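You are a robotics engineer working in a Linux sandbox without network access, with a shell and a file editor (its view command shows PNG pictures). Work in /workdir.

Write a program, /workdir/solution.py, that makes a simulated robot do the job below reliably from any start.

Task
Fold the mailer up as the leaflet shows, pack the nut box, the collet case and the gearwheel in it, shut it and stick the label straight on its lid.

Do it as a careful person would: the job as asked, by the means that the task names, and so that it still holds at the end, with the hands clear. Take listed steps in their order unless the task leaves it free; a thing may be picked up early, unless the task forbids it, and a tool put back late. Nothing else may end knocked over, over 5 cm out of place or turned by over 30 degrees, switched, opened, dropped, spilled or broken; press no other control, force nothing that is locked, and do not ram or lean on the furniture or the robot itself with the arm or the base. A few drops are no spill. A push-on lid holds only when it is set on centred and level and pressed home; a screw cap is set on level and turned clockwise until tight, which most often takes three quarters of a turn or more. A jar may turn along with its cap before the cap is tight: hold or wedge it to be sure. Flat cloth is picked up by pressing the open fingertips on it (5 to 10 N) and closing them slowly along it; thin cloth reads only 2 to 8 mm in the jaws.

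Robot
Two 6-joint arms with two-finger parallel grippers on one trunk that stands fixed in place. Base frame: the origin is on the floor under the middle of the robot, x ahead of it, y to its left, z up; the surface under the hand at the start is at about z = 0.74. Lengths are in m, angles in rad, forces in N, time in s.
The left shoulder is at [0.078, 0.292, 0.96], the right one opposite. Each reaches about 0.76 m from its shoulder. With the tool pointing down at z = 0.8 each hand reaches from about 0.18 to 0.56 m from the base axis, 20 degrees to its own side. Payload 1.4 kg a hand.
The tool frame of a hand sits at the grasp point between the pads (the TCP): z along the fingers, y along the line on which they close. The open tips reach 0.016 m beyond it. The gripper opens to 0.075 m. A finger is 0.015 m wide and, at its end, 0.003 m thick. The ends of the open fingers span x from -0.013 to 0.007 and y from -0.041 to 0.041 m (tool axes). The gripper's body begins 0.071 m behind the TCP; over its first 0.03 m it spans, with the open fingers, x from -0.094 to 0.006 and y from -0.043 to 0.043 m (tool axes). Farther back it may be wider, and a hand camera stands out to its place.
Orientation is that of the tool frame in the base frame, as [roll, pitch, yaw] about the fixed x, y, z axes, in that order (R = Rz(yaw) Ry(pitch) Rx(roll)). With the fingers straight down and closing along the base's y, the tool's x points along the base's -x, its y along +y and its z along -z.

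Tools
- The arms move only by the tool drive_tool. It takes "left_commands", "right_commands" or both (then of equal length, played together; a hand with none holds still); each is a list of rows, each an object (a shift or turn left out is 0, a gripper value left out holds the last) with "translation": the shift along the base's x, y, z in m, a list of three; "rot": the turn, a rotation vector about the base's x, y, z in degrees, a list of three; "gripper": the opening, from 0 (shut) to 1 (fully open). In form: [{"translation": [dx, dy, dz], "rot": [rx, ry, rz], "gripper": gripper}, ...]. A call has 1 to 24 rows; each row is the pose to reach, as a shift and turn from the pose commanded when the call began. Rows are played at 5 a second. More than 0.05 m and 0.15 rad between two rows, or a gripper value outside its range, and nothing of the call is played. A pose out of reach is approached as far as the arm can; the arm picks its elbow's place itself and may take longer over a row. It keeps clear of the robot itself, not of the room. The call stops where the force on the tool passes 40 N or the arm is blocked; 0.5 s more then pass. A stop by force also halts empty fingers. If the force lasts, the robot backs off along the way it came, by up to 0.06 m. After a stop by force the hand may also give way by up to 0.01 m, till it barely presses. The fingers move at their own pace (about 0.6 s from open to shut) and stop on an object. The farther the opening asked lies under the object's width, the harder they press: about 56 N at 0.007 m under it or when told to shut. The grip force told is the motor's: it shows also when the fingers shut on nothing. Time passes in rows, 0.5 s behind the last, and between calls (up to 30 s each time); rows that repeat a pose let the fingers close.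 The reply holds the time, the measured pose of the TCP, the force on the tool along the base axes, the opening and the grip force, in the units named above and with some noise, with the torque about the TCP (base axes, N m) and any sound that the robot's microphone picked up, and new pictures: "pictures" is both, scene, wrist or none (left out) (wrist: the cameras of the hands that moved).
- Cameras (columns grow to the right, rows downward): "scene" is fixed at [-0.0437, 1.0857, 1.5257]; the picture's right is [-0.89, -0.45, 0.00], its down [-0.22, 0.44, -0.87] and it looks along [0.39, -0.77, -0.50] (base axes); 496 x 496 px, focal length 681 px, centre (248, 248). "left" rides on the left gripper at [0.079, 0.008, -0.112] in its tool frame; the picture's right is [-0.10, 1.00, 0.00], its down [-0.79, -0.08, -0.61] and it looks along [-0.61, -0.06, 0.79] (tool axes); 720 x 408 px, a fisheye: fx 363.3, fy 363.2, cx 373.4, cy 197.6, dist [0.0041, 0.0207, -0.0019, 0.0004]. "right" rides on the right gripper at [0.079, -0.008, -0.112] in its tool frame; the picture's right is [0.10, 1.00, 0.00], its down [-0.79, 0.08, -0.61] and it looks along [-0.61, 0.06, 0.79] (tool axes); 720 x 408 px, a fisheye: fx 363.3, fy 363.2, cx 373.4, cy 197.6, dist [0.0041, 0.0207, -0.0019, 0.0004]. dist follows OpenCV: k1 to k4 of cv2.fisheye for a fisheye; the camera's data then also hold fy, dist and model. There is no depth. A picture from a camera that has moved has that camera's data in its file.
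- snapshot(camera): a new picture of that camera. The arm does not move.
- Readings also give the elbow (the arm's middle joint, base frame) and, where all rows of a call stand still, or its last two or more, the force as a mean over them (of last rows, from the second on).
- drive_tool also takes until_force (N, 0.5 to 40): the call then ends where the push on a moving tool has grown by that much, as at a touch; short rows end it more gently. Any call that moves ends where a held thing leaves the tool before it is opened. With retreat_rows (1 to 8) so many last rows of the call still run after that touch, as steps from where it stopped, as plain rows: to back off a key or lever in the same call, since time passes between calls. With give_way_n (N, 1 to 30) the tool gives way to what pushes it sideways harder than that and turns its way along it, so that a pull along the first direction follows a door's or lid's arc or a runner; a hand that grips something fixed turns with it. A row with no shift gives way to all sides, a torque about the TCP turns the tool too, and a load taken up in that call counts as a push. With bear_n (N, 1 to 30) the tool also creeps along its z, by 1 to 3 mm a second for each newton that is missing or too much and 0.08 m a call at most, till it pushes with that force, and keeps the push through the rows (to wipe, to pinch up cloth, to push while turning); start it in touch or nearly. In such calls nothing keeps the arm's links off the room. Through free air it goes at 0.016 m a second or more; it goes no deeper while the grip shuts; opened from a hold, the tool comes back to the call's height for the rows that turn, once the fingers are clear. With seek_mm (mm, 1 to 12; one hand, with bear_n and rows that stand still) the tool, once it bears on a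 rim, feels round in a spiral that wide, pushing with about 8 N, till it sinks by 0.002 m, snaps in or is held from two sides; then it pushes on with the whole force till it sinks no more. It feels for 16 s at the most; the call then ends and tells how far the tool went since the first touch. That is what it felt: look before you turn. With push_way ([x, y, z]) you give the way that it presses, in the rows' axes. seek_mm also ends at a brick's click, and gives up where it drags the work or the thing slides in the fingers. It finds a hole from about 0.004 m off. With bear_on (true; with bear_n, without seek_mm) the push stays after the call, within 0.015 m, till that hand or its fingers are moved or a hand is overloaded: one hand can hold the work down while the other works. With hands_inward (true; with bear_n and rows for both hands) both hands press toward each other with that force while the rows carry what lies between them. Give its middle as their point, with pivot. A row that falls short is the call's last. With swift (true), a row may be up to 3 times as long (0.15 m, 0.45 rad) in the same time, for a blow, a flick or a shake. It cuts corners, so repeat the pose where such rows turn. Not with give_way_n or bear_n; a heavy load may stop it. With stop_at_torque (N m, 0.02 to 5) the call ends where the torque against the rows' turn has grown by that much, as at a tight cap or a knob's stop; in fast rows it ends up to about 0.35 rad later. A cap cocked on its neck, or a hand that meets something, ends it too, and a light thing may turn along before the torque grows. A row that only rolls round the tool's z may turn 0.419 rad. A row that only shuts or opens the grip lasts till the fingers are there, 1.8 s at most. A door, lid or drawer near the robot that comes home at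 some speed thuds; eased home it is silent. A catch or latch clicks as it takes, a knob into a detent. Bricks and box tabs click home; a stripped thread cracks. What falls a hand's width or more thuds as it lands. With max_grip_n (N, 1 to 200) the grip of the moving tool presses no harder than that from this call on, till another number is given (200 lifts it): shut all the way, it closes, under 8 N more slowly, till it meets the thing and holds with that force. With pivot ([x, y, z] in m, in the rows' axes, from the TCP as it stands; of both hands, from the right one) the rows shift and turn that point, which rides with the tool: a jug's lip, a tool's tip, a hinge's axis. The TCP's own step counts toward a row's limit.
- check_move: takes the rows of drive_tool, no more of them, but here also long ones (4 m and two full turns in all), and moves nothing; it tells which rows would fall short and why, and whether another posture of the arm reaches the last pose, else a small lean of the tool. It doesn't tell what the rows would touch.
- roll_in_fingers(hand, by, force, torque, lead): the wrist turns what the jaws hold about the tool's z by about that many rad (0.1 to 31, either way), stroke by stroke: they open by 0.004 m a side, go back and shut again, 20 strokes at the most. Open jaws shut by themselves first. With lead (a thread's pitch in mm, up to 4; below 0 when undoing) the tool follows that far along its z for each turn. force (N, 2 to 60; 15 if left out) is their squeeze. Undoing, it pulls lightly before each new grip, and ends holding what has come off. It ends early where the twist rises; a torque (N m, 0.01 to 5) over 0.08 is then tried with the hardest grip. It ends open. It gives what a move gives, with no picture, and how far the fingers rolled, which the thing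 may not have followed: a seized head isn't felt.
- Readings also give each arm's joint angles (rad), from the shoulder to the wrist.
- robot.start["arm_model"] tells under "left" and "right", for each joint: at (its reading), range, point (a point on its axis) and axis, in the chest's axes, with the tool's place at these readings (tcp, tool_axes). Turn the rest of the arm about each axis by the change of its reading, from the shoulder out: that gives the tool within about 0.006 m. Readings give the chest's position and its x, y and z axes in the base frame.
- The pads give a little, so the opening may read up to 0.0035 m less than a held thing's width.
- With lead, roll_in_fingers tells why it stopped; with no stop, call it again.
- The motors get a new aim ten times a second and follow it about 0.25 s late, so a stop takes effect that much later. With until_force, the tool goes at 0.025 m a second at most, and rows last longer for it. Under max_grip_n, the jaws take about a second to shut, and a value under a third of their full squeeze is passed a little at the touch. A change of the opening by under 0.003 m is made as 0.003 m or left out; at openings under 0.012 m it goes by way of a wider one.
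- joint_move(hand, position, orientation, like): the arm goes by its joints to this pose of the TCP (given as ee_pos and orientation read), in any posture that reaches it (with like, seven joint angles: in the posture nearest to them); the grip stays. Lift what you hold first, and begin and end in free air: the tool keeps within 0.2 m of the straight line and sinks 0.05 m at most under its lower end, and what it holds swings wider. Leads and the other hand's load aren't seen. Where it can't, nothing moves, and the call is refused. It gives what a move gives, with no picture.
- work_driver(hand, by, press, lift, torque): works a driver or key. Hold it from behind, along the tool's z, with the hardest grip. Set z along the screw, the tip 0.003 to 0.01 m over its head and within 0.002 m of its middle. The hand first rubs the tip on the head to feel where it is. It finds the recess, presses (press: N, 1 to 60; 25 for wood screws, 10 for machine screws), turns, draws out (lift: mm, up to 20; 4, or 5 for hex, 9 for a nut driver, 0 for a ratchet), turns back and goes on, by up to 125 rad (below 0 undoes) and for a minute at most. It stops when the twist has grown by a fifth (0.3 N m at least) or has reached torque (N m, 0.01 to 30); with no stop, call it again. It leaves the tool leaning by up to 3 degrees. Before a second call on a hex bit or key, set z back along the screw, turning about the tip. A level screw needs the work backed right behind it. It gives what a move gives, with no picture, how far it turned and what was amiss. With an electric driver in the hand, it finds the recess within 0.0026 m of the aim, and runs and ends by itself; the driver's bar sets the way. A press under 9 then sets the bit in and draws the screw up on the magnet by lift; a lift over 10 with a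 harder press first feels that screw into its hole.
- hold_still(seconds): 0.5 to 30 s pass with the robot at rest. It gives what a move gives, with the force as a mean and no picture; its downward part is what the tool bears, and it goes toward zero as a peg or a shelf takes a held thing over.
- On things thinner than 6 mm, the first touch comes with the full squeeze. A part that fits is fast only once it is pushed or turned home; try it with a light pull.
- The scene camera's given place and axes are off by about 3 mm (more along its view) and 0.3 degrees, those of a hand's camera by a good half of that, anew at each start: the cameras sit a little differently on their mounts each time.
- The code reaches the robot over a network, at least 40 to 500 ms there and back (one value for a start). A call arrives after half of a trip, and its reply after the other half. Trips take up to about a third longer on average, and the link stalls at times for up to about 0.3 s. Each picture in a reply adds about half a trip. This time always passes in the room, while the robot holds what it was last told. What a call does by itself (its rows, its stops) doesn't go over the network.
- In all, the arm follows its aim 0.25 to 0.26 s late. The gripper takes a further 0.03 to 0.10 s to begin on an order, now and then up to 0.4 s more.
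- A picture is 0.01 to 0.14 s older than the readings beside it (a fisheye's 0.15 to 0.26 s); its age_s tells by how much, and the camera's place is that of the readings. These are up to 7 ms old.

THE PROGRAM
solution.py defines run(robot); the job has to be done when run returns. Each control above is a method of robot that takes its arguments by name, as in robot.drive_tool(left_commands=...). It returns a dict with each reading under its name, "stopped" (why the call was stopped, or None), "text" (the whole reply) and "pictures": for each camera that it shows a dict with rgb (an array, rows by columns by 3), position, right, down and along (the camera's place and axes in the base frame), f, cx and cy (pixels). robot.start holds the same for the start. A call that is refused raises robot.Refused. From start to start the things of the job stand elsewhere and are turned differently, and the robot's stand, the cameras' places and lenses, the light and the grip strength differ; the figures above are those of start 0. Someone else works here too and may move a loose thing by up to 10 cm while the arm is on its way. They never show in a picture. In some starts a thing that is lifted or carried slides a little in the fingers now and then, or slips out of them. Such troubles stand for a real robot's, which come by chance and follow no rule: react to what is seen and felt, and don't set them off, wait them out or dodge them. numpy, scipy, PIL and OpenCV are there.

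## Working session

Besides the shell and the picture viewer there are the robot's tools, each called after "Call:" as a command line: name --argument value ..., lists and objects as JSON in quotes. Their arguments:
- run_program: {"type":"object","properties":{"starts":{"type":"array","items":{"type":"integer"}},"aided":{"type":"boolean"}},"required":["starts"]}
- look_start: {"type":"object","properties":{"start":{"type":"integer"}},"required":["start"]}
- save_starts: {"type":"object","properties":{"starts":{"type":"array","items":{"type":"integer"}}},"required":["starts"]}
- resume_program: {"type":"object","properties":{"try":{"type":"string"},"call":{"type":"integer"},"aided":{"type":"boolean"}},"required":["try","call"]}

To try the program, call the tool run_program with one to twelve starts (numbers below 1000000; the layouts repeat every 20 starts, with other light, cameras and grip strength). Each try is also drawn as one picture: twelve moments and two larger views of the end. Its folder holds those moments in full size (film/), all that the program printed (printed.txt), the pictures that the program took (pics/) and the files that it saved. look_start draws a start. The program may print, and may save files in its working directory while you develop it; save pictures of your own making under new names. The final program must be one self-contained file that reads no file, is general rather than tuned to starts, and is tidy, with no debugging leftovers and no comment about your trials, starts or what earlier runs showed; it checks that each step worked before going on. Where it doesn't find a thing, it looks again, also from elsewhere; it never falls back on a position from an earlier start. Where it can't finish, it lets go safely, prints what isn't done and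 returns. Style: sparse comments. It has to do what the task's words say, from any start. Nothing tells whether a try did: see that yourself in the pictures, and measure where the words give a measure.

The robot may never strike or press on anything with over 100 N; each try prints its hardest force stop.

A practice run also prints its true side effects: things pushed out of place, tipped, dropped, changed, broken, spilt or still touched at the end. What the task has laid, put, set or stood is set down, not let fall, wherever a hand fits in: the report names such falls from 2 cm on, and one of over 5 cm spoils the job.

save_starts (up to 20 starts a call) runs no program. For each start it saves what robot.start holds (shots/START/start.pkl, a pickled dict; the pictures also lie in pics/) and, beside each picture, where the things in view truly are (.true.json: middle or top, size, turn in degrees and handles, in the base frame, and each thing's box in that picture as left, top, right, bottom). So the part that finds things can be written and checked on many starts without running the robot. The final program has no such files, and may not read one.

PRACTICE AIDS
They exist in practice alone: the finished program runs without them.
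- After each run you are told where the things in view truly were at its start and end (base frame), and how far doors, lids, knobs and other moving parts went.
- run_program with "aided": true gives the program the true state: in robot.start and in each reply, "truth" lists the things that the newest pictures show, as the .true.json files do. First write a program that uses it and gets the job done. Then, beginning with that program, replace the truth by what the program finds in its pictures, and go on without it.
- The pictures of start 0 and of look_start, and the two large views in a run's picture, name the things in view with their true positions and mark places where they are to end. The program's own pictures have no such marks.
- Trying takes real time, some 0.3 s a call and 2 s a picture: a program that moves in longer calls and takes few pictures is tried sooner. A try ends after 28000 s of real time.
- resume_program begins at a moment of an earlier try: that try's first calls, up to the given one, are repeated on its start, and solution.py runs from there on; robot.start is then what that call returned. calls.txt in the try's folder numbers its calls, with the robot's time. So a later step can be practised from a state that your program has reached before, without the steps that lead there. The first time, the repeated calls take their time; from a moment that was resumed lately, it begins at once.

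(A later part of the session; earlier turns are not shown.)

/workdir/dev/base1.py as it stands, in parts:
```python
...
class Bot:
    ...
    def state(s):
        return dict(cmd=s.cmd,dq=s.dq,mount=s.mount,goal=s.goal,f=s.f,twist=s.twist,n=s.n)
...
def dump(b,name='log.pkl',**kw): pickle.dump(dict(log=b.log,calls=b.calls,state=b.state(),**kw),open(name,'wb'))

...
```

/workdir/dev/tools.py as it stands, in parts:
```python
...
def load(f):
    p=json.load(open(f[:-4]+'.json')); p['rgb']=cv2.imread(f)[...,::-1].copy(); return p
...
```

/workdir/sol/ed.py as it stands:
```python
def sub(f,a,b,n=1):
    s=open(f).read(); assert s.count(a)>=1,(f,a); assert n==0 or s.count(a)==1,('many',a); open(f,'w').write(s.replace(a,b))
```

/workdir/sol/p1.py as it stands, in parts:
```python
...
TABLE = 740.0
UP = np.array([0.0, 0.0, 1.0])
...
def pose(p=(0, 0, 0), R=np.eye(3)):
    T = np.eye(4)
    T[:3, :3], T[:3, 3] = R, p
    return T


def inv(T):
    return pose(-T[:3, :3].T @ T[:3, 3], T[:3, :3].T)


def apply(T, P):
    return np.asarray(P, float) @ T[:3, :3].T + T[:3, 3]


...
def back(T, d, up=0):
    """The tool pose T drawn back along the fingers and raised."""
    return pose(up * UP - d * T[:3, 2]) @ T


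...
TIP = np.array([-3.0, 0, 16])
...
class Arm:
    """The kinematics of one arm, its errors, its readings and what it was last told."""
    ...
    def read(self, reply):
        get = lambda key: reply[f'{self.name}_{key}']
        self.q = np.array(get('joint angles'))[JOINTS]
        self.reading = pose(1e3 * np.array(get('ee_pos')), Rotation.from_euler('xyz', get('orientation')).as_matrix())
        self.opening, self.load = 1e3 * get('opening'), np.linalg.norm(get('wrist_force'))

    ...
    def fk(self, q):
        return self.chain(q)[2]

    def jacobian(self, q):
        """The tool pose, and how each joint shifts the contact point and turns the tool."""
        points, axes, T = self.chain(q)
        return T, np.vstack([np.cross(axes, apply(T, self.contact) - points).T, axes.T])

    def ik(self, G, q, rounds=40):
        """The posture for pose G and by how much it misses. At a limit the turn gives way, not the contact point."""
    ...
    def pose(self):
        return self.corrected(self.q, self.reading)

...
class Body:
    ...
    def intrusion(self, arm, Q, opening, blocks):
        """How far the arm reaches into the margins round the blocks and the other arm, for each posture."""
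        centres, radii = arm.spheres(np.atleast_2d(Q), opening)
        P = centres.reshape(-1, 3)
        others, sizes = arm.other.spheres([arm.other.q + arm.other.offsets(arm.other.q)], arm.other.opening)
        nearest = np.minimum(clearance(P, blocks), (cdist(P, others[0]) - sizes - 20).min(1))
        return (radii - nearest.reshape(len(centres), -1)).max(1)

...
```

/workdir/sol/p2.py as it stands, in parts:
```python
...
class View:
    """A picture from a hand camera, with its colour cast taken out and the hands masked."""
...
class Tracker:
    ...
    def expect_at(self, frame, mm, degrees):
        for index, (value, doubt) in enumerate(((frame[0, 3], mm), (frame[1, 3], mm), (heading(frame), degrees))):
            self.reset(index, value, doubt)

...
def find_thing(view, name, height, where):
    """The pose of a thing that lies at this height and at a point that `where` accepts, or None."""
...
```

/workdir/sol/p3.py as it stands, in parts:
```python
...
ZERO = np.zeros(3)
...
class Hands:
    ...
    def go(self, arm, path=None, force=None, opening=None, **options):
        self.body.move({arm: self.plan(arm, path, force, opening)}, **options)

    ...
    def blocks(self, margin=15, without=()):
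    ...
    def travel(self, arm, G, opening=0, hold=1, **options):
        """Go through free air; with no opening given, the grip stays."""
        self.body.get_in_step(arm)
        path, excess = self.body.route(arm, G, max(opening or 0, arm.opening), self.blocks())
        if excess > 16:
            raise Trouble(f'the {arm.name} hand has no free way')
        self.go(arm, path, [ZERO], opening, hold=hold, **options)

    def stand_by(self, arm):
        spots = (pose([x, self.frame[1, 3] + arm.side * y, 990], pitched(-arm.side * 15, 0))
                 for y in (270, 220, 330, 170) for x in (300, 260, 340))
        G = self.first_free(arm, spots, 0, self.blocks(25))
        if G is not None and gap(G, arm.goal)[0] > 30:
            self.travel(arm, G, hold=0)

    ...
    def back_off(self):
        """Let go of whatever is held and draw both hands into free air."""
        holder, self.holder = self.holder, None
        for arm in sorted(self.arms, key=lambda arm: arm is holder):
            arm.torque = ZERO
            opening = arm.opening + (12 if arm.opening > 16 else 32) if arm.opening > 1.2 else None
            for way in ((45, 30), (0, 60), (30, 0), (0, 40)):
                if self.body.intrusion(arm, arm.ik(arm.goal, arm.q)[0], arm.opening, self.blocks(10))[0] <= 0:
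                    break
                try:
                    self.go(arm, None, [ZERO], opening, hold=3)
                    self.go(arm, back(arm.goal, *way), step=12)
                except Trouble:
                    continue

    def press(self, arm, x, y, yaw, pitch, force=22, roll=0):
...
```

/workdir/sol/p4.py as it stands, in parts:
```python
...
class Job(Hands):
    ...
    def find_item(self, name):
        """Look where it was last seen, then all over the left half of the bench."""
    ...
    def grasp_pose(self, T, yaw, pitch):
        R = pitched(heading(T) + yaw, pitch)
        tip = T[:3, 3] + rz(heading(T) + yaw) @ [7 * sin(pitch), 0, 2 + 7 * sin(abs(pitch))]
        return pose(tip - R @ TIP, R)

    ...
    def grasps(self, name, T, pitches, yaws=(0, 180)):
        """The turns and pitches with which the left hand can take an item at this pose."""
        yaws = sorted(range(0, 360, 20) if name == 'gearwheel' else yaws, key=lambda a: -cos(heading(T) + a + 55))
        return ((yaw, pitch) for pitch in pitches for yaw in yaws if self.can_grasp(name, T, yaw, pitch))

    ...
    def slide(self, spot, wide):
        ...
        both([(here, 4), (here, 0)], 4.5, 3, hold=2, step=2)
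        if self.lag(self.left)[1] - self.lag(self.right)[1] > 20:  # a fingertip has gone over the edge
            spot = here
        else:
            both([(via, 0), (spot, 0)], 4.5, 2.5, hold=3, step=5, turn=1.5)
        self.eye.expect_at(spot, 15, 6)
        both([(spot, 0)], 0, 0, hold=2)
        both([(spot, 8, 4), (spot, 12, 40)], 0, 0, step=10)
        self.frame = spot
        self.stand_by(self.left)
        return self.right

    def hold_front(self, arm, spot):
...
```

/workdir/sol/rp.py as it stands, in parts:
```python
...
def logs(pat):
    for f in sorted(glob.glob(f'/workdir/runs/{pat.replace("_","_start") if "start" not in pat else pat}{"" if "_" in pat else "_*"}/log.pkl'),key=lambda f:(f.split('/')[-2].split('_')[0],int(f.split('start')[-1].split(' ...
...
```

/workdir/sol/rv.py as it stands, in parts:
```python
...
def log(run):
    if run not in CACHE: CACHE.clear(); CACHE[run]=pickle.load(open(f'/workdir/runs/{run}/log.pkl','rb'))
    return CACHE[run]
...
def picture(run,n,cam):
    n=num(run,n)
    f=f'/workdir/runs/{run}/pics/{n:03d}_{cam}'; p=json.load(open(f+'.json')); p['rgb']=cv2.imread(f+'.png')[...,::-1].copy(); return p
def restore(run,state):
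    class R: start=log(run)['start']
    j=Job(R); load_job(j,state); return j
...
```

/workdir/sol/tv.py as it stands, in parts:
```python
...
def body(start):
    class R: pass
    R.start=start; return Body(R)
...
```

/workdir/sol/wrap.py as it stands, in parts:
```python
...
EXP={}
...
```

```bash
cd /workdir/sol; export OMP_NUM_THREADS=1 OPENBLAS_NUM_THREADS=1; cat > t71.py <<'E'
import sys,pickle,glob
exec(open('p1.py').read()); np.set_printoptions(suppress=True,precision=2,linewidth=200)
from collections import defaultdict
W=defaultdict(list); stops=[]
for f in sorted(glob.glob('/workdir/runs/12[1259]_*/log.pkl')):
    L=pickle.load(open(f,'rb')); A={n[0]:Arm(n,L['start']) for n in('left','right')}
    for c in L['calls']:
        for h in c['moved']:
            a=A[h]; q=c['arms'][h]['q']; J=a.jacobian(q)[1]; J[:3]/=1e3
            M=np.linalg.inv(J.T)[:3]; amp=np.linalg.norm(M,axis=0); w=np.linalg.norm(M[:,:3],2)
            key=h+' '+'.'.join(x.split(':')[0] for x in c['where'][-2:]); W[key].append(w)
            if c['stopped'] and 'force' in c['stopped']: stops.append((f.split('/')[-2],c['n'],key,w,amp))
for s in stops: print(*s)
for k,v in sorted(W.items(),key=lambda kv:-max(kv[1]))[:22]: print(k,len(v),np.percentile(v,[50,90,100]))
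E
python3 t71.py
```

```text
121_start25 454 l fold_side.roll_over 5.784267436178403 [2.71 3.86 5.06 4.27 1.03 2.75]
125_start70 448 l fold_side.swing 5.480929574710631 [3.63 4.96 4.28 5.26 1.89 3.17]
129_start97 225 r bring_to.hold_front 6.4609632676201 [4.78 6.29 4.23 7.91 2.22 5.51]
l lay_label.press_lid 315 [   7.21   11.75 3030.3 ]
l smooth_label.press_lid 736 [  7.47  14.22 483.43]
r raise_back.push_back 192 [  8.65  21.31 436.84]
l pack.put_in 398 [  7.59  47.4  299.91]
l pack 144 [  9.03  23.75 174.84]
l views_of.travel 845 [  8.21  16.53 169.7 ]
l shut_lid.press_lid 364 [  7.15  10.76 121.91]
l smooth_label.travel 46 [  7.86  12.35 107.07]
r raise_back.pry 336 [ 10.24  34.76 104.06]
l shut_lid.travel 63 [  8.25  11.68 101.76]
r pry.travel 294 [ 5.73 10.07 81.7 ]
l lay_label.travel 68 [ 7.75 12.88 76.07]
r push_back.travel 110 [ 8.85 33.44 68.14]
l shut_lid.tuck 368 [ 5.59  6.8  66.65]
l look_at.travel 222 [ 6.57 17.54 54.16]
r stick_label.peel_label 135 [ 9.17 12.66 45.33]
l look.travel 1308 [ 6.93 10.69 31.32]
l fold_flap.travel 132 [ 7.69 13.16 28.02]
r peel_label.travel 108 [10.38 16.13 28.  ]
r views_of.travel 81 [ 8.17 11.27 27.98]
r look_at.travel 25 [ 8.57 17.83 27.81]
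l fold_side.roll_over 229 [ 5.73  8.08 26.44]
```

```bash
cd /workdir/sol; sed -n '108,394p' p2.py
```

```text
    def across(self, P, along, outward):
        """For points on edges: their pixels, the edges' normals there, and how twists shift the edges."""
        uv = self.project(P)
        J = np.stack([self.project(P + 0.01 * e) - uv for e in np.eye(3)], 2) / 0.01
        n = np.einsum('nij,nj->ni', J, along)[:, ::-1] * [1, -1]
        n /= np.linalg.norm(n, axis=1, keepdims=True) + 1e-9
        g = np.einsum('ni,nij->nj', n, J)
        sign = np.where((g * outward).sum(1, keepdims=True) < 0, -1, 1)
        return uv, n * sign, np.c_[g, np.cross(P, g)] * sign

    def profiles(self, image, uv, normals, reach):
        return sample(image, uv[:, None] + np.arange(-reach - 3, reach + 3.1, 0.5)[:, None] * normals[:, None])


def strongest(steps, reach):
    """Where along each profile the step is largest, near ones preferred; also its size and index."""
    places = np.arange(-reach, reach + 0.1, 0.5)
    k = (steps * (1 - 0.4 * (places / reach) ** 2)).argmax(1)
    size = steps[np.arange(len(k)), k]
    weight = np.maximum(steps - 0.6 * size[:, None], 0) * (np.abs(places - places[k, None]) < 2.1) + 1e-9
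    return (weight * places).sum(1) / weight.sum(1), size, k


def falls(profiles):
    return (profiles[:, 2:-10] + profiles[:, 4:-8] - profiles[:, 8:-4] - profiles[:, 10:-2]) / 2


# ---------------------------------------------------------------- following the mailer

def edge_samples():
    found = []
    for index, (*_, outline) in enumerate(PANELS.values()):
        turning = np.sign(cv2.contourArea(outline, True))
        for a, b in zip(outline, np.roll(outline, -1, 0)):
            length = np.linalg.norm(b - a)
            t = (b - a) / length
            for u in np.linspace(3, length - 3, int(length / 5.5)) if length > 11 else ():
                found.append([index, *(a + u * t), CARD / 2, *t, 0, turning * t[1], -turning * t[0], 0])
    found = np.array(found)
    return found[:, 0].astype(int), found[:, 1:4], found[:, 4:7], found[:, 7:]


def panel_map():
    image = np.full((600, 600), -1, np.int16)
    for index, (*_, outline) in enumerate(PANELS.values()):
        cv2.fillPoly(image, [np.int32((outline[:, ::-1] + 300) * 8)], index, shift=3)
    return image


def carries(hinge, name):
    return name is not None and (name == hinge or carries(hinge, PANELS[name][0]))


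EDGE_PANEL, EDGE_POINT, EDGE_ALONG, EDGE_OUT = edge_samples()
PANEL_MAP = panel_map()
CARRIED = np.array([[True] * 3 + [carries(hinge, name) for hinge in HINGES] for name in PANELS])
OUTLINES = [np.vstack([np.linspace([*a, CARD / 2], [*b, CARD / 2], 1 + int(np.linalg.norm(b - a) / 30), False)
                       for a, b in zip(outline, np.roll(outline, -1, 0))]) for *_, outline in PANELS.values()]
SLIP_DOUBT = np.r_[[0.7] * 3, [0.002] * 3]
# The outline of a finger's end as its camera sees it: point, direction and outward side.
FINGER_EDGES = np.array([(x, 0.2, 16, 1, 0, 0, 0, -1, 0) for x in (1, -1, -3, -5)]
                        + [(4, 6.87 - 0.185 * z, z, 0, -0.18, 1, 0, 1, 0) for z in (14, 12, 10, 8)]
                        + [(4, y, 18.3, 0, 1, 0, 0, 0, 1) for y in (1.8, 2.1, 2.4)])


def first_hit(T, origin, rays):
    """Distance to and index of the first panel on each ray."""
    o = np.einsum('kji,kj->ki', T[:, :3, :3], origin - T[:, :3, 3])
    d = rays @ T[:, :3, :3]
    t = (CARD / 2 - o[:, None, 2]) / (d[..., 2] + 1e-12)
    cell = np.clip(o[:, None, :2] + t[..., None] * d[..., :2] + 300.5, 0, 599).astype(int)
    t[(PANEL_MAP[cell[..., 0], cell[..., 1]] != np.arange(len(T))[:, None]) | (t < 0)] = np.inf
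    return t.min(0), t.argmin(0)


def index_of(hinge):
    return 3 + HINGES.index(hinge)


class Tracker:
    """A Kalman filter over the mailer's place, its folds and the errors of both arms."""
    SHAPE = 3 + len(HINGES)

    def __init__(self, arms):
        self.doubt = np.diag(np.r_[300, 300, 90, [0.3] * len(HINGES), ARM_DOUBT, ARM_DOUBT] ** 2)
        self.state = np.zeros(len(self.doubt))
        self.slots = dict(zip(arms, np.arange(self.SHAPE, len(self.state)).reshape(2, -1)))
        for arm, slots in self.slots.items():
            arm.errors = self.state[slots[0]:slots[-1] + 1]

    @property
    def frame(self):
        return on_table(*self.state[:3])

    @property
    def folds(self):
        return dict(zip(HINGES, self.state[3:].tolist()))

    def reset(self, index, value, doubt):
        self.state[index] = value
        self.doubt[index] = self.doubt[:, index] = 0
        self.doubt[index, index] = doubt ** 2

    def expect(self, hinge, angle, doubt):
        self.reset(index_of(hinge), angle, doubt)

    def doubt_of(self, hinge):
        return np.diag(self.doubt)[index_of(hinge)] ** 0.5

    def expect_at(self, frame, mm, degrees):
        for index, (value, doubt) in enumerate(((frame[0, 3], mm), (frame[1, 3], mm), (heading(frame), degrees))):
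            self.reset(index, value, doubt)

    def unsettle(self, mm, degrees, folds):
        drift = np.r_[mm, mm, degrees, [folds] * len(HINGES), np.tile(np.r_[[0.001] * 6, [0] * 17], 2)]
        self.doubt += np.diag(drift ** 2)

    @staticmethod
    def panels(shape):
        return np.array(list(unfold(on_table(*shape[:3]), dict(zip(HINGES, shape[3:]))).values()))

    def cover(self, view, shape):
        """How well the mailer in this shape covers what looks like card."""
        P = np.vstack([apply(T, outline) for T, outline in zip(self.panels(shape), OUTLINES)])
        image = np.zeros(view.coarse.shape, np.uint8)
        for polygon in np.split(np.int32((view.project(P) - 1) / 3 * 16), np.cumsum(list(map(len, OUTLINES)))[:-1]):
            cv2.fillPoly(image, [polygon], 1, shift=4)
        return view.coarse[image > 0].sum()

    def search(self, view, wide):
        """A rough shape from the covered area alone."""
        prior, doubt = self.state[:self.SHAPE].copy(), np.sqrt(np.diag(self.doubt))[:self.SHAPE]
        doubt[:3] = np.maximum(doubt[:3], [60, 60, 20] if wide else 0)
        score = lambda shape: self.cover(view, shape) - 6 * np.log1p(((shape - prior) / doubt) ** 2 / 2).sum()
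        shape, loose = prior, 3 + np.flatnonzero(doubt[3:] > 6)
        place = np.r_[np.minimum(doubt[:3], [32, 32, 8]), np.zeros(len(HINGES))]
        for _ in range(2):
            if doubt[0] > 2:
                shape = climb(score, shape, place, 1 + int(math.log2(place[0] / 2)))[0]
            for i in loose:
                angles = np.clip(prior[i] + np.linspace(-3, 3, 25) * doubt[i], -20, 150)
                shape = max([shape, *(changed(shape, i, angle) for angle in angles)], key=score)
        return shape

    def misfolded(self, view, hinges):
        """One of these hinges and an angle for it that explains the picture clearly better, or None."""
        shape = self.state[:self.SHAPE]
        covered = self.cover(view, shape)
        trials = [(self.cover(view, changed(shape, index_of(hinge), angle)), hinge, angle)
                  for hinge in hinges for angle in range(-10, 141, 10)]
        best, *found = max(trials, default=[covered])
        return found if best > covered + 1.8 * max(covered, 400) ** 0.5 else None

    def measure(self, view, reach):
        """Offsets of the seen edges from the expected ones, their weights, and how the state moves them."""
        T, eye = self.panels(self.state[:self.SHAPE]), view.camera[:3, 3]
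        R = T[EDGE_PANEL, :3, :3]
        P, along, out = (np.einsum('nij,nj->ni', R, v) for v in (EDGE_POINT, EDGE_ALONG, EDGE_OUT))
        P += T[EDGE_PANEL, :3, 3]
        distance = np.linalg.norm(P - eye, axis=1)
        sight = (P - eye) / distance[:, None]
        facing, side = (R[:, :, 2] * sight).sum(1), (out * sight).sum(1)
        uv, n, _ = view.across(P, along, out)
        seen = (sample(view.clear, uv[None])[0] > 0.99) & (first_hit(T, eye, sight)[0] > distance - 6)
        rim = P - (np.sign(facing) * np.clip(side / 0.05, -1, 1))[:, None] * R[:, :, 2] * CARD / 2
        behind, which = first_hit(T, eye, view.rays(view.project(rim) + 3 * n))
        outer = np.isinf(behind)
        seen &= outer | (behind > distance + 8) | (np.abs((T[which, :3, 2] * R[:, :, 2]).sum(1)) < 0.8)
        seen &= np.abs((along * sight).sum(1)) < 0.95
        if not seen.any():
            return np.zeros(0), np.zeros(0), np.zeros((0, len(self.state) + 6)), np.zeros(0, bool)
        outer = outer[seen]
        uv, n, rows = view.across(np.where(outer[:, None], rim[seen], P[seen]), along[seen], out[seen])

        card, clear = (view.profiles(image, uv, n, reach) for image in (view.card, view.clear))
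        usable = np.minimum(clear[:, :-12], clear[:, 12:]) > 0.99
        offset, size, _ = strongest(falls(card) * usable, reach)
        light = view.profiles(view.light, uv, n, reach)
        contrast = np.abs(falls(light))
        inner_offset, inner_size, _ = strongest(contrast * usable * (np.minimum(card[:, :-12], card[:, 12:]) > 0), reach)
        offset = np.where(outer, offset, inner_offset)
        weight = np.where(outer, size > 0.8, 0.25 * (inner_size > 0.15))

        shape = [np.r_[1, 0, 0, 0, 0, 0], np.r_[0, 1, 0, 0, 0, 0], twist(UP, T[0, :3, 3]) * math.radians(1)]
        shape += [twist(F[:3, :3] @ PANELS[name][2], apply(F, PANELS[name][1])) * math.radians(1)
                  for name, F in zip(HINGES, T[1:])]
        arm = view.arm
        points, axes, _ = arm.chain(view.q + arm.offsets(view.q))
        joints = np.c_[np.cross(points, axes), axes]
        errors = np.vstack([joints, joints * (view.q - arm.q0)[:, None], twists_of(pose(arm.points[0]))[:5],
                            twists_of(view.camera)])
        J = np.zeros((len(uv), len(self.state) + 6))
        J[:, :self.SHAPE] = rows @ np.transpose(shape) * CARRIED[EDGE_PANEL[seen]]
        J[:, self.slots[arm]] = -rows @ errors.T
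        J[:, -6:] = -rows @ errors[-6:].T
        return offset, weight, J, outer & usable[:, usable.shape[1] // 2] & ((weight > 0) | (light[:, -4] > -0.55))

    def refine(self, view, shape):
        """Fit edges, beginning from a rough shape. Returns the share of the outline that fits."""
        prior = np.r_[self.state, np.zeros(6)]
        known = block_diag(np.linalg.inv(self.doubt), np.diag(SLIP_DOUBT ** -2))
        x = np.r_[shape, self.state[self.SHAPE:], view.slip]
        for reach in (14, 10, 7, 5, 4, 3):
            self.adopt(view, x, self.doubt)
            offsets, weight, J, outer = self.measure(view, reach)
            step = np.zeros(len(x))
            for _ in range(4):
                w = weight / (1 + ((offsets - J @ step) / (0.3 * reach)) ** 2) ** 2 / (0.5 * reach) ** 2
                H = known + J.T @ (J * w[:, None])
                step = np.linalg.solve(H, J.T @ (w * offsets) + known @ (prior - x))
            x = x + step
        self.adopt(view, x, np.linalg.inv(H)[:-6, :-6])
        good = (weight > 0) & (np.abs(offsets - J @ step) < 2)
        return (good & outer).sum() / (outer.sum() + 10)

    def belief(self, view):
        return np.r_[self.state, view.slip], self.doubt.copy()

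    def adopt(self, view, x, doubt):
        self.state[:], view.slip, self.doubt = x[:-6], x[-6:], doubt.copy()
        view.place()

    def observe(self, view, hinges=()):
        """Update the state from a picture; False if the mailer cannot be made out. These hinges may be far off."""
        before = self.belief(view)
        for wide in (False, True):
            shape = self.search(view, wide)
            if wide:
                self.unsettle(60, 20, 4)
            prior = self.belief(view)
            fit = self.refine(view, shape)
            if found := self.misfolded(view, hinges):
                (hinge, angle), first = found, self.belief(view)
                self.adopt(view, *prior)
                self.expect(hinge, angle, 20)
                second = self.refine(view, changed(first[0][:self.SHAPE], index_of(hinge), angle))
                if second < fit + 0.015:
                    self.adopt(view, *first)
                fit = max(fit, second)
            self.fit = fit
            if fit > 0.6:
                return True
            self.adopt(view, *before)
        return False

    def find_flat(self, view):
        """The place of the flat blank in a picture from an arm that is not calibrated yet."""
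        v, u = np.nonzero(cv2.erode(view.coarse, np.ones((7, 7))) > 0.5)
        P = view.at_height(3.0 * np.c_[u, v], TABLE)
        P = P[(np.abs(P[:, 0] - 450) < 300) & (np.abs(P[:, 1]) < 500)]
        if len(P) < 200:
            return None
        score = lambda place: self.cover(view, np.r_[place, [0] * len(HINGES)])
        starts = [np.r_[np.median(P[:, :2], 0) - 50 * rz(yaw)[:2, 0], yaw] for yaw in range(-60, 61, 30)]
        return on_table(*max((climb(score, start, [32, 32, 8], 3) for start in starts), key=lambda found: found[1])[0])

    def observe_flat(self, view):
        found = self.find_flat(view)
        if found is None:
            return False
        if self.doubt[0, 0] > 100 ** 2:
            self.expect_at(found, 99, 30)
        shift = inv(view.camera) @ self.frame @ inv(found) @ view.camera
        view.slip = np.r_[shift[:3, 3], logr(shift[:3, :3])]
        view.place()
        return self.observe(view)

    def check_mount(self, view):
        """The open fingertips show how the camera truly sits on the hand."""
        edges = np.vstack([(FINGER_EDGES + np.eye(9)[1] * view.opening / 2) * np.tile([1, s, 1], 3) for s in (1, -1)])
        slots = self.slots[view.arm][17:]
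        mount, known = self.state[slots].copy(), np.linalg.inv(self.doubt[np.ix_(slots, slots)])
        for reach in (9, 6, 4, 3):
            view.camera = view.mount @ small_move(mount)
            uv, n, rows = view.across(edges[:, :3], edges[:, 3:6], edges[:, 6:])
            light = view.profiles(np.exp(view.light), uv, n, reach)
            offset, size, _ = strongest(-falls(light) * (light[:, :-12] < 0.65), reach)
            J = -rows @ np.transpose(twists_of(view.camera))
            w = (size > 0.12) / (1 + (offset / reach * 2) ** 2) / 0.8 ** 2
            H = known + J.T @ (J * w[:, None])
            mount += np.linalg.solve(H, J.T @ (w * offset) + known @ (self.state[slots] - mount))
        self.state[slots], self.doubt[np.ix_(slots, slots)] = mount, np.linalg.inv(H)
        view.place()


# ---------------------------------------------------------------- loose things
```

```bash
cd /workdir/sol; export OMP_NUM_THREADS=1 OPENBLAS_NUM_THREADS=1; cat fv.py; nproc; ls /workdir/runs | wc -l; df -h /workdir | tail -1; python3 rp.py 129_90 c 574 596 | cut -c1-170
```

```text
# fv.py RUN:N:name ... replays a find
from rv import *
ims=[]
for a in sys.argv[1:]:
    run,n,nm=a.split(':'); n=int(n); run=run if 'start' in run else run.replace('_','_start'); e=[e for e in log(run)['finds'] if e['n']==n and e['name'].startswith(nm)][0]
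    j=restore(run,e['job']); p=picture(run,n,e['arm']); vw=View(getattr(j,e['arm']),p); like=colour_of(vw,e['name'])*vw.free; im=p['rgb'][...,::-1].copy()
    T=find_thing(vw,e['name'],e['h'],lambda p:True); print(a,None if T is None or e['true'] is None else rp.v([*(T-e['true'])[:2,3],heading(T)-heading(e['true'])]))
    for c,m in(((0,255,255),like>0),((255,0,255),vw.free<.5)): cv2.drawContours(im,cv2.findContours(np.uint8(m),cv2.RETR_LIST,cv2.CHAIN_APPROX_NONE)[0],-1,c,1)
    for c,U in(((0,255,0),T),((255,255,255),e['true'])):
        if U is not None: U=U.copy(); U[2,3]=e['h']; cv2.polylines(im,[np.int32(cv2.convexHull(np.float32(vw.project(apply(U,SHAPES[e['name']])))))],True,c,1)
    ims.append(im)
if len(ims)>4: ims=[cv2.resize(i,None,fx=.7,fy=.7,interpolation=cv2.INTER_AREA) for i in ims]
sheet(ims,2 if len(ims)<5 else 3)
1
226
/dev/vda        252G  6.9G   75G   9% /
== 129_start90 finished t2381
574 1478 views_of:1065.snap:1022 snap M(13,5,1,0) Rw9 
575 1484 views_of:1064.travel:1012  l(-25,13,127) lag(-10,-258,-17) z144.6 f(0,0,0) o0  
576 1489 views_of:1064.travel:1012  l(-25,13,127) lag(-37,-99,-59) z186.1 f(0,0,0) o0  
577 1494 views_of:1064.travel:1012  l(-25,13,127) lag(-1,-1,-2) z129.5 f(0,0,0) o0  
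578 1494 views_of:1065.snap:1022 snap M(13,5,1,0) Rw9 
579 1499 views_of:1064.travel:1012  l(-25,33,123) lag(1,-0,2) z120.9 f(0,0,0) o0  
580 1499 views_of:1065.snap:1022 snap M(13,5,1,0)  
581 1503 views_of:1064.travel:1012  l(-36,41,120) lag(1,-0,2) z118.0 f(0,0,0) o0  
582 1503 views_of:1065.snap:1022 snap M(13,5,1,0)  
583 1508 views_of:1064.travel:1012  l(-123,376,81) lag(-79,102,-22) z102.7 f(0,0,0) o0  
584 1512 views_of:1064.travel:1012  l(-123,376,81) lag(1,1,1) z80.0 f(0,0,0) o0  
585 1512 views_of:1065.snap:1022 snap M(13,5,1,0) Rw9 
586 1518 pick:1400.travel:1012  l(-124,374,51) lag(-0,-1,-1) z51.8 f(0,0,0) o62  
587 1518 pick:1401.snap:1022 snap M(13,5,1,0) Rw9 
588 1520 pack:1830.pick:1408  l(-124,371,6) lag(-1,-1,-1) z6.6 f(0,0,0) o62  
589 1524 pack:1830.pick:1409  l(-124,371,6) lag(-1,-1,-1) z6.6 f(0,0,0) o38  
590 1525 pack:1830.pick:1413  l(-124,371,41) lag(2,-0,2) z39.5 f(0,0,0) o38  
591 1528 put_in:1836.travel:1012  l(-25,150,130) lag(85,-215,86) z43.7 f(0,0,0) o23  stopped in row 9 (left hand): the held thing left the tool; the commanded pose is now
592 1533 put_in:1836.travel:1012  l(-25,150,130) lag(25,-137,51) z79.0 f(0,0,0) o0 r(-71,-269,234) lag(-0,-0,0) z233.8 f(0,0,0) o0  
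593 1537 put_in:1836.travel:1012  l(-25,150,130) lag(2,-0,0) z129.7 f(0,0,0) o0 r(-71,-269,234) lag(-0,-1,0) z233.8 f(0,0,0) o0  
594 1540 pack:1831.put_in:1837  l(2,-25,90) lag(1,1,-3) z92.9 f(0,0,0) o0  
595 1540  snap M(13,5,1,0) Rw9 
596 1541 travel:1008.get_in_step:398 join  
```

```bash
cd /workdir/sol; ls /workdir/runs/129_start90 /workdir/runs/129_start90/film | head -40; cat /workdir/runs/129_start90/printed.txt | head; cat t45.py; python3 rp.py 129_90 c 615 621 | cut -c1-170;  python3 rp.py 129_90 c 665 674 | cut -c1-170
```

```text
/workdir/runs/129_start90:
calls.txt
film
film.png
log.pkl
pics
printed.txt
solution.py

/workdir/runs/129_start90/film:
00_0s.png
01_78s.png
02_225s.png
03_409s.png
04_635s.png
05_824s.png
06_1047s.png
07_1474s.png
08_1692s.png
09_1934s.png
10_2175s.png
11_2381s.png
finished t2381 troubles 4
import sys
from rp import *
for name,L in logs(sys.argv[1]):
    tr=[f"{a['step']}@{a['n']} {short(a['trouble'])}" for a in L['acts'] if a['trouble']]
    fx=[(e['n'],e['fixed']) for e in L['sees'] if e.get('fixed')]
    st=[(c['n'],c['stopped'][:30]) for c in L['calls'] if c['stopped']]
    print(name,'t%.0f'%L['calls'][-1]['t'],'acts',len(L['acts']),tr,'FIX',fx,'STOP',st)
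== 129_start90 finished t2381
615 1596 pick:1400.travel:1012  l(-117,375,49) lag(-0,-1,-1) z49.6 f(0,0,0) o62  
616 1596 pick:1401.snap:1022 snap M(14,5,1,0) Rw9 
617 1598 park:1452.pick:1408  l(-117,375,4) lag(-0,0,-0) z4.2 f(0,0,0) o62  
618 1602 park:1452.pick:1409  l(-117,375,4) lag(1,-0,-0) z3.9 f(0,0,0) o38  
619 1604 park:1452.pick:1413  l(-117,375,39) lag(0,0,-0) z39.2 f(0,0,0) o17  stopped in row 3 (left hand): the held thing left the tool; the commanded pose is now the mea
620 1605 park:1452.pick:1413  l(-117,375,39) lag(-0,-0,-1) z39.3 f(0,0,0) o0 r(-71,-268,234) lag(0,-1,0) z233.6 f(0,0,0) o0  
621 1605  snap M(14,5,1,0) Rw9 
== 129_start90 finished t2381
665 1720 pick:1401.snap:1022 snap M(14,5,1,0) Rw9 
666 1723 pack:1830.pick:1408  l(-123,375,6) lag(-1,-2,-1) z7.0 f(0,0,0) o62  
667 1726 pack:1830.pick:1409  l(-123,375,6) lag(0,-1,-1) z6.8 f(0,0,0) o38  
668 1727 pack:1830.pick:1413  l(-123,375,41) lag(1,-0,1) z40.2 f(0,0,0) o35  
669 1728 put_in:1836.travel:1012  l(-25,150,130) lag(98,-226,89) z41.3 f(0,0,0) o26  stopped in row 1 (left hand): the held thing left the tool; the commanded pose is now
670 1733 put_in:1836.travel:1012  l(-25,150,130) lag(43,-180,67) z63.6 f(0,0,0) o0 r(-71,-269,234) lag(-1,-0,-0) z234.0 f(0,0,0) o0  
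671 1739 put_in:1836.travel:1012  l(-25,150,130) lag(1,-25,10) z120.1 f(0,0,0) o0 r(-71,-269,234) lag(-1,-0,-0) z234.0 f(0,0,0) o0  
672 1740 put_in:1836.travel:1012  l(-25,150,130) lag(2,-2,2) z128.5 f(0,0,0) o0 r(-71,-269,234) lag(-1,-0,-0) z234.0 f(0,0,0) o0  
673 1742 pack:1831.put_in:1837  l(2,-25,90) lag(0,1,-2) z92.4 f(0,0,0) o0  
674 1742  snap M(14,5,1,0) Rw9 
```

```bash
cd /workdir/sol; export OMP_NUM_THREADS=1 OPENBLAS_NUM_THREADS=1; cat > t72.py <<'E'
import sys
from rp import *
for name,L in logs(sys.argv[1]):
    o=[]
    for i,c in enumerate(L['calls']):
        w='.'.join(x.split(':')[0] for x in c['where'])
        if c['stopped'] and 'left the tool' in c['stopped'] and ('pack' in w or 'park' in w):
            a=[a for a in L['acts'] if a['n']<c['n']][-1]
            o.append(f"{a['what'][8:]}@{c['n']} {w.split('.')[-2]}.{w.split('.')[-1]} z{apply(c['arms']['l']['pose'],TIP)[2]-740:.0f} o{[round(k['arms']['l']['opening']) for k in L['calls'][i-2:i+1]]}")
    if o: print(name,o)
E
python3 t72.py '1[0-2]?'
```

```text
Traceback (most recent call last):
  File "/workdir/sol/t72.py", line 9, in <module>
    o.append(f"{a['what'][8:]}@{c['n']} {w.split('.')[-2]}.{w.split('.')[-1]} z{apply(c['arms']['l']['pose'],TIP)[2]-740:.0f} o{[round(k['arms']['l']['opening']) for k in L['calls'][i-2:i+1]]}")
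                                         ~~~~~~~~~~~~^^^^
IndexError: list index out of range
```

```bash
cd /workdir/sol; export OMP_NUM_THREADS=1 OPENBLAS_NUM_THREADS=1; sed -i "s/{w.split('.')\[-2\]}.{w.split('.')\[-1\]}/{w[-16:]}/" t72.py; python3 t72.py '1[0-2]?'
```

```text
109_start10 ['the gearwheel@626 pack z19 o[37, 37, 18]']
110_start13 ['the gearwheel@483 pack.travel z106 o[38, 37, 19]', 'the collet case@522 pack.travel z55 o[38, 38, 14]']
110_start17 ['the gearwheel@579 pack.pick z27 o[63, 25, 0]', 'the gearwheel@600 pack.pick z28 o[63, 22, 8]', 'the gearwheel@621 pack.pick z27 o[64, 25, 8]']
129_start80 ['the collet case@488 pack.pick z40 o[61, 38, 26]']
129_start90 ['the collet case@591 ck.put_in.travel z44 o[38, 38, 23]', 'the collet case@619 pack.park.pick z39 o[62, 38, 17]', 'the collet case@669 ck.put_in.travel z41 o[38, 35, 26]']
```

```bash
cd /workdir/sol; export OMP_NUM_THREADS=1 OPENBLAS_NUM_THREADS=1; cp -r p1.py p2.py p3.py p4.py old/ 2>/dev/null; mkdir -p old/d; cp p?.py old/d/; python3 - <<'E'
from ed import sub
sub('p3.py','''            for way in ((45, 30), (0, 60), (30, 0), (0, 40)):
                if self.body.intrusion(arm, arm.ik(arm.goal, arm.q)[0], arm.opening, self.blocks(10))[0] <= 0:
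                    break
                try:
                    self.go(arm, None, [ZERO], opening, hold=3)
                    self.go(arm, back(arm.goal, *way), step=12)
                except Trouble:
                    continue
''','''            engaged = arm is holder or 1.2 < arm.opening < 14
            for way in ((45, 30), (0, 60), (30, 0), (0, 40)):
                near = self.body.intrusion(arm, arm.ik(arm.goal, arm.q)[0], arm.opening, self.blocks(10))[0] > 0
                if near or engaged:
                    with suppress(Trouble):
                        self.go(arm, None, [ZERO], opening, hold=3)
                        self.go(arm, back(arm.goal, *way), step=12)
                        engaged = False
''')
sub('p4.py','''        self.frame = spot
        self.eye.expect_at(spot, 8, 4)
        self.go(arm, G(52), hold=3, step=10, turn=3)
''','''        grip = inv(self.frame) @ G(52)
        try:
            self.go(arm, spot @ grip, hold=3, step=10, turn=3)
        finally:
            self.eye.expect_at(arm.goal @ inv(grip), 8, 4)
            self.frame = self.eye.frame
''')
E
cat > xa.py <<'E'

def exp90(job):
    arm=job.left; name='collet case'
    job.stand_by(job.right); T=job.find_item(name)
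    for yaw,pitch in [next(job.grasps(name,T,[35])), next(job.grasps(name,T,[15]))]:
        G=job.grasp_pose(T,yaw,pitch)
        job.travel(arm,back(G,0,45),62,hold=2,max_grip_n=20)
        job.go(arm,[back(G,0,25),G],hold=2,step=8); o=[apply(arm.pose(),TIP)[2]-740]
        for f in (1,2,3,4,6):
            job.go(arm,G,-f*UP,hold=3); o.append(apply(arm.pose(),TIP)[2]-740)
        print(pitch,apply(G,TIP)[2]-740,np.round(o,1))
        job.go(arm,back(G,0,45),ZERO)
EXP['129_start90']=exp90
E
./mk TMAX=3600 FIX=0 LAST=4 x=xa.py cp=129_97:216,129_90:574
```

```text
resume 129_start97 at call 216 folding the right back ear in
resume 129_start90 at call 574 packing the collet case
```

Call:
resume_program --try "129_start90" --call 574 --aided true

```text
start 90: the program ran to its end; ended at 1509 s after 18 calls; force stops 0; side effects: none; picture: runs/130_start90/film.png
truly, at the start (base frame, m): mailer middle [0.282, 0.015, 0.741], turned -116.0 degrees; nut box middle [0.24, 0.485, 0.748], turned -72.0 degrees; mailer inside top [0.286, 0.013, 0.743], turned -116.0 degrees; collet case middle [0.284, 0.281, 0.748], turned -121.0 degrees; gearwheel middle [0.379, 0.378, 0.748], turned 174.0 degrees; label middle [0.46, -0.23, 0.806], turned -90.0 degrees; mailer back wall middle [0.358, -0.023, 0.741], turned to -0.0 degrees (shut 90.0, open 0.0); mailer right outer wall middle [0.231, -0.089, 0.741], turned to -0.0 degrees (shut 90.0, open 0.0); mailer front wall middle [0.207, 0.052, 0.741], turned to 0.0 degrees (shut 90.0, open 0.0); mailer right back ear middle [0.311, -0.114, 0.741], turned to 0.0 degrees (shut 90.0, open 0.0); mailer right front ear middle [0.163, -0.041, 0.741], turned to -0.0 degrees (shut 90.0, open 0.0); mailer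 right wall top middle [0.215, -0.122, 0.741], turned to -0.0 degrees (shut 90.0, open 0.0); mailer left outer wall middle [0.333, 0.119, 0.741], turned to -0.0 degrees (shut 90.0, open 0.0); mailer left back ear middle [0.402, 0.07, 0.741], turned to 0.0 degrees (shut 90.0, open 0.0); mailer right inner wall middle [0.2, -0.153, 0.741], turned to -0.0 degrees (shut 90.0, open 0.0); mailer lid middle [0.432, -0.059, 0.741], turned to -0.0 degrees (shut 90.0, open 0.0)
truly, at the end (base frame, m): mailer middle [0.389, -0.068, 0.741], turned -89.0 degrees; nut box middle [0.388, -0.044, 0.751], turned -176.0 degrees; mailer inside top [0.393, -0.068, 0.743], turned -89.0 degrees; collet case middle [0.261, 0.307, 0.748], turned 112.0 degrees; gearwheel middle [0.379, 0.378, 0.748], turned 174.0 degrees; label middle [0.46, -0.23, 0.806], turned -90.0 degrees; mailer right lid wing middle [0.441, -0.162, 0.856], turned to 9.2 degrees (shut 90.0, open 0.0); leaflet middle [0.536, 0.361, 0.873], turned -88.0 degrees; mailer right wall top middle [0.391, -0.148, 0.807], turned to 90.0 degrees (shut 90.0, open 0.0); mailer right outer wall middle [0.391, -0.151, 0.774], turned to 89.6 degrees (shut 90.0, open 0.0); red gear guard middle [0.24, -0.535, 0.765], turned -90.0 degrees; mailer right inner wall middle [0.391, -0.144, 0.775], turned to 89.4 degrees (shut 90.0, open 0.0); mailer tuck flap middle [0.445, -0.067, 0.935], turned to 1.1 degrees (shut 90.0, open 0.0); mailer left outer wall middle [0.388, 0.016, 0.774], turned to 89.6 degrees (shut 90.0, open 0.0); mailer left wall top middle [0.388, 0.013, 0.807], turned to 90.2 degrees (shut 90.0, open 0.0); mailer lid middle [0.443, -0.067, 0.856], turned to -1.0 degrees (shut 90.0, open 0.0)
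truly, parts that move: mailer back wall turns from 90 (shut) to 0 (open) degrees: -0 at the start, -0 to 142.2 on the way, 89.3 at the end; mailer right outer wall turns from 90 (shut) to 0 (open) degrees: -0 at the start, -0 to 90.4 on the way, 89.6 at the end; mailer front wall turns from 90 (shut) to 0 (open) degrees: 0 at the start, 0 to 144.6 on the way, 89.7 at the end; mailer right back ear turns from 90 (shut) to 0 (open) degrees: 0 at the start, -12.5 to 147.5 on the way, 89.4 at the end; mailer right front ear turns from 90 (shut) to 0 (open) degrees: -0 at the start, -22.4 to 135.4 on the way, 89.4 at the end; mailer right wall top turns from 90 (shut) to 0 (open) degrees: -0 at the start, -0.3 to 91.8 on the way, 90 at the end; mailer left outer wall turns from 90 (shut) to 0 (open) degrees: -0 at the start, -0 to 90.4 on the way, 89.6 at the end; mailer left back ear turns from 90 (shut) to 0 (open) degrees: 0 at the start, -12.5 to 143.7 on the way, 89.4 at the end
from 129_start90 574
35 6.015035054457371 [6.4 6.3 6.3 6.3 6.1 6. ]
15 3.8117333157176745 [5.  3.8 3.3 3.3 3.2 3. ]
```

Call:
resume_program --try "129_start97" --call 216 --aided true

```text
start 97: the program ran to its end; ended at 719 s after 34 calls; force stops 0; side effects: spares box is still touched; picture: runs/131_start97/film.png
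truly, at the start (base frame, m): mailer middle [0.286, -0.083, 0.741], turned -90.0 degrees; nut box middle [0.355, 0.318, 0.748], turned -62.0 degrees; mailer inside top [0.29, -0.083, 0.743], turned -90.0 degrees; collet case middle [0.208, 0.142, 0.748], turned -105.0 degrees; gearwheel middle [0.31, 0.182, 0.748], turned -172.0 degrees; label middle [0.46, -0.33, 0.806], turned -90.0 degrees; mailer left inner wall middle [0.287, 0.103, 0.741], turned to -0.0 degrees (shut 90.0, open 0.0); mailer back wall middle [0.37, -0.084, 0.741], turned to -0.0 degrees (shut 90.0, open 0.0); mailer left wall top middle [0.287, 0.068, 0.741], turned to -0.0 degrees (shut 90.0, open 0.0); mailer left outer wall middle [0.287, 0.033, 0.741], turned to -0.0 degrees (shut 90.0, open 0.0); mailer right back ear middle [0.368, -0.186, 0.741], turned to 0.0 degrees (shut 90.0, open 0.0); mailer right outer wall middle [0.285, -0.199, 0.741], turned to -0.0 degrees (shut 90.0, open 0.0); mailer front wall middle [0.203, -0.083, 0.741], turned to 0.0 degrees (shut 90.0, open 0.0); mailer left back ear middle [0.369, 0.019, 0.741], turned to 0.0 degrees (shut 90.0, open 0.0); mailer lid middle [0.453, -0.084, 0.741], turned to -0.0 degrees (shut 90.0, open 0.0); mailer right wall top middle [0.285, -0.235, 0.741], turned to -0.0 degrees (shut 90.0, open 0.0)
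truly, at the end (base frame, m): mailer middle [0.352, -0.022, 0.741], turned -89.0 degrees; nut box middle [0.355, 0.318, 0.748], turned -62.0 degrees; mailer inside top [0.356, -0.022, 0.743], turned -89.0 degrees; collet case middle [0.253, 0.312, 0.748], turned -69.0 degrees; gearwheel middle [0.249, 0.229, 0.748], turned 178.0 degrees; label middle [0.46, -0.33, 0.806], turned -90.0 degrees; mailer left outer wall middle [0.349, 0.094, 0.742], turned to 0.1 degrees (shut 90.0, open 0.0); mailer left front ear middle [0.294, 0.079, 0.772], turned to -0.7 degrees (shut 90.0, open 0.0); mailer left back ear middle [0.409, 0.082, 0.771], turned to -3.9 degrees (shut 90.0, open 0.0); mailer left wall top middle [0.348, 0.13, 0.742], turned to -0.1 degrees (shut 90.0, open 0.0); mailer front wall middle [0.297, -0.023, 0.773], turned to 84.2 degrees (shut 90.0, open 0.0); mailer back wall middle [0.411, -0.02, 0.773], turned to 76.3 degrees (shut 90.0, open 0.0); mailer left inner wall middle [0.347, 0.165, 0.742], turned to 0.1 degrees (shut 90.0, open 0.0); mailer left lid wing middle [0.427, 0.076, 0.853], turned to 1.2 degrees (shut 90.0, open 0.0); mailer lid middle [0.43, -0.02, 0.853], turned to -0.2 degrees (shut 90.0, open 0.0); mailer right lid wing middle [0.427, -0.115, 0.854], turned to 15.3 degrees (shut 90.0, open 0.0)
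truly, parts that move: mailer left inner wall turns from 90 (shut) to 0 (open) degrees: -0 at the start, -0.1 to 0.1 on the way, 0.1 at the end; mailer back wall turns from 90 (shut) to 0 (open) degrees: -0 at the start, -0 to 144.4 on the way, 76.3 at the end; mailer left wall top turns from 90 (shut) to 0 (open) degrees: -0 at the start, -0.2 to -0 on the way, -0.1 at the end; mailer left outer wall turns from 90 (shut) to 0 (open) degrees: -0 at the start, -0.1 to 0.8 on the way, 0.1 at the end; mailer right back ear turns from 90 (shut) to 0 (open) degrees: 0 at the start, -18.1 to 142.4 on the way, 84.5 at the end; mailer right outer wall turns from 90 (shut) to 0 (open) degrees: -0 at the start, -0 to 0.2 on the way, 0.1 at the end; mailer front wall turns from 90 (shut) to 0 (open) degrees: 0 at the start, 0 to 141.5 on the way, 84.2 at the end; mailer left back ear turns from 90 (shut) to 0 (open) degrees: 0 at the start, -18.1 to 1.4 on the way, -3.9 at the end
from 129_start97 216
last t718 troubles 0
```

```bash
cd /workdir/sol; export OMP_NUM_THREADS=1 OPENBLAS_NUM_THREADS=1; cat > t73.py <<'E'
# gearwheel colour variants on all logged looks
from rv import *
import collections
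base=colour_of
def finish(view,like):
    size = int(np.clip(4800 / (view.camera[2, 3] - TABLE), 17, 45) / 3) | 1
    disc = cv2.getStructuringElement(cv2.MORPH_ELLIPSE, (size, size))
    return cv2.morphologyEx(np.clip(cv2.medianBlur(like, 3), -1, 1), cv2.MORPH_CLOSE, disc)
def var(thr):
    return lambda view,name: finish(view,np.minimum(np.minimum(view.light + thr, view.red + 0.2) / 0.1, (0.4 - view.red + view.blue) / 0.06))
def local(thr):
    def f(view,name):
        table=np.float32(view.red<-0.28)*view.free
        shade=np.minimum(cv2.blur(view.light*table,(121,121))/(cv2.blur(table,(121,121))+0.02)+0.15,0)
        return finish(view,np.minimum(np.minimum(view.light-shade + thr, view.red + 0.2) / 0.1, (0.4 - view.red + view.blue) / 0.06))
    return f
V={'base':base,'t.3':var(.3),'t.45':var(.45),'loc':local(.1)}
res=collections.defaultdict(list)
for f in sorted(glob.glob(f'/workdir/runs/{sys.argv[1]}_*/log.pkl')):
    run=f.split('/')[-2]; L=log(run); C={c['n']:c for c in L['calls']}
    for e in L['finds']:
        if e['name']!='gearwheel' or e['n']<5 or abs(e['h']-740)>1: continue
        a=[a for a in L['acts'] if a['n']<e['n']][-1]; j=restore(run,e['job'] or a['cp'])
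        if not e['job']:
            s=[s for s in L['sees'] if s['n']<=e['n']][-1]; j.eye.state[:]=s['state']; j.frame=s['frame']
            for arm in j.arms: d=C[e['n']]['arms'][arm.name[0]]; arm.q=d['q']; arm.opening=d['opening']; arm.reading=arm.fk(arm.q); arm.reading=arm.reading@inv(arm.pose())@d['pose']
        vw=View(getattr(j,e['arm']),picture(run,e['n'],e['arm']))
        for k,fn in V.items():
            globals()['colour_of']=fn; import rv; rv.colour_of=fn
            T=find_thing(vw,'gearwheel',TABLE,partial(j.may_lie,'gearwheel'))
            err=None if T is None or e['true'] is None else (T-e['true'])[:2,3]
            res[k].append((run,e['n'],e['true'] is not None,T is not None,err,e['where'][-1].split(':')[0],None if T is None else T[:2,3]))
pickle.dump(dict(res),open('t73.pkl','wb'))
for k,r in res.items():
    b=res['base']; d=[np.linalg.norm(x[4]-y[4]) for x,y in zip(r,b) if x[4] is not None and y[4] is not None]
    print(k,len(r),'found',sum(x[2] and x[3] for x in r),'of',sum(x[2] for x in r),'pickmiss',[(x[0],x[1]) for x in r if x[5]=='pick' and not x[3]],'false',[(x[0],x[1],rp.v(x[6])) for x in r if x[3] and (not x[2] or np.linalg.norm(x[4])>30)],'diff',np.percentile(d,[50,90,100]))
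E
time python3 t73.py '12[59]'
```

```text
base 361 found 227 of 361 pickmiss [('129_start87', 41), ('129_start87', 55), ('129_start87', 69)] false [] diff [0. 0. 0.]
t.3 361 found 238 of 361 pickmiss [] false [('129_start87', 22, '(410,582)'), ('129_start93', 8, '(149,-284)')] diff [0.6 1.1 2.4]
t.45 361 found 235 of 361 pickmiss [] false [] diff [1.2 1.9 4. ]
loc 361 found 237 of 361 pickmiss [] false [('125_start77', 8, '(587,160)'), ('129_start97', 8, '(603,177)')] diff [0.5 0.9 1.9]
real	0m21.354s
user	0m20.506s
sys	0m0.497s
```

```bash
cd /workdir/sol; export OMP_NUM_THREADS=1 OPENBLAS_NUM_THREADS=1; sed -i "s/^V=.*/V={'base':base,'t.35':var(.35),'t.4':var(.4),'t.45':var(.45)}/" t73.py; time python3 t73.py '12[1259]'; python3 - <<'E'
import pickle,numpy as np
R=pickle.load(open('t73.pkl','rb'))
for k in R:
    e=np.array([x[4] for x in R[k] if x[4] is not None and x[5]=='pick']); print(k,len(e),e.mean(0),e.std(0))
    print([(x[0][:3]+x[0][9:],x[1],x[5]) for x,b in zip(R[k],R['base']) if b[3] and not x[3]])
E
```

```text
base 702 found 442 of 702 pickmiss [('122_start47', 40), ('129_start87', 41), ('129_start87', 55), ('129_start87', 69)] false [] diff [0. 0. 0.]
t.35 702 found 453 of 702 pickmiss [] false [('125_start77', 8, '(589,162)'), ('129_start93', 8, '(153,-286)')] diff [0.8 1.3 2.8]
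t.4 702 found 452 of 702 pickmiss [] false [] diff [0.9 1.5 3.8]
t.45 702 found 453 of 702 pickmiss [] false [] diff [1.1 1.9 4. ]
base 71 [-4.35817022 -0.02070834] [7.3206017  4.93718915]
[]
t.35 75 [-4.71472492  0.43918368] [7.17693403 4.80984179]
[('12123', 9, 'note_things'), ('12253', 11, 'note_things'), ('12993', 11, 'note_things')]
t.4 75 [-4.8481029  0.5326657] [7.16082334 4.81486181]
[('12123', 9, 'note_things'), ('12253', 11, 'note_things'), ('12993', 11, 'note_things')]
t.45 75 [-4.8628161   0.66174301] [7.14799606 4.82433547]
[('12123', 9, 'note_things'), ('12253', 11, 'note_things'), ('12993', 11, 'note_things')]
real	0m38.037s
user	0m37.522s
sys	0m0.890s
```

```bash
cd /workdir/sol; export OMP_NUM_THREADS=1 OPENBLAS_NUM_THREADS=1; cat > t74.py <<'E'
# gearwheel inside the box: with and without it
from rv import *
import collections
_t=open('t73.py').read(); exec(_t[_t.index('base=colour_of'):_t.index('V={')])
V={'base':base,'t.42':var(.42)}; res=collections.Counter()
for f in sorted(glob.glob(f'/workdir/runs/12[1259]_*/log.pkl')):
    run=f.split('/')[-2]; L=log(run)
    for e in L['finds']:
        if not e['job'] or 'inside' not in ''.join(e['where']): continue
        j=restore(run,e['job']); vw=View(getattr(j,e['arm']),picture(run,e['n'],e['arm']))
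        for k,fn in V.items():
            import rv; rv.colour_of=fn
            T=find_thing(vw,'gearwheel',TABLE+20,j.is_inside); res[k,e['name'],T is not None]+=1
print(res)
E
python3 t74.py
```

```text
Counter({('base', 'collet case', False): 59, ('t.42', 'collet case', False): 59, ('base', 'nut box', False): 55, ('t.42', 'nut box', False): 55, ('base', 'gearwheel', True): 33, ('t.42', 'gearwheel', False): 32, ('t.42', 'gearwheel', True): 4, ('base', 'gearwheel', False): 3})
```

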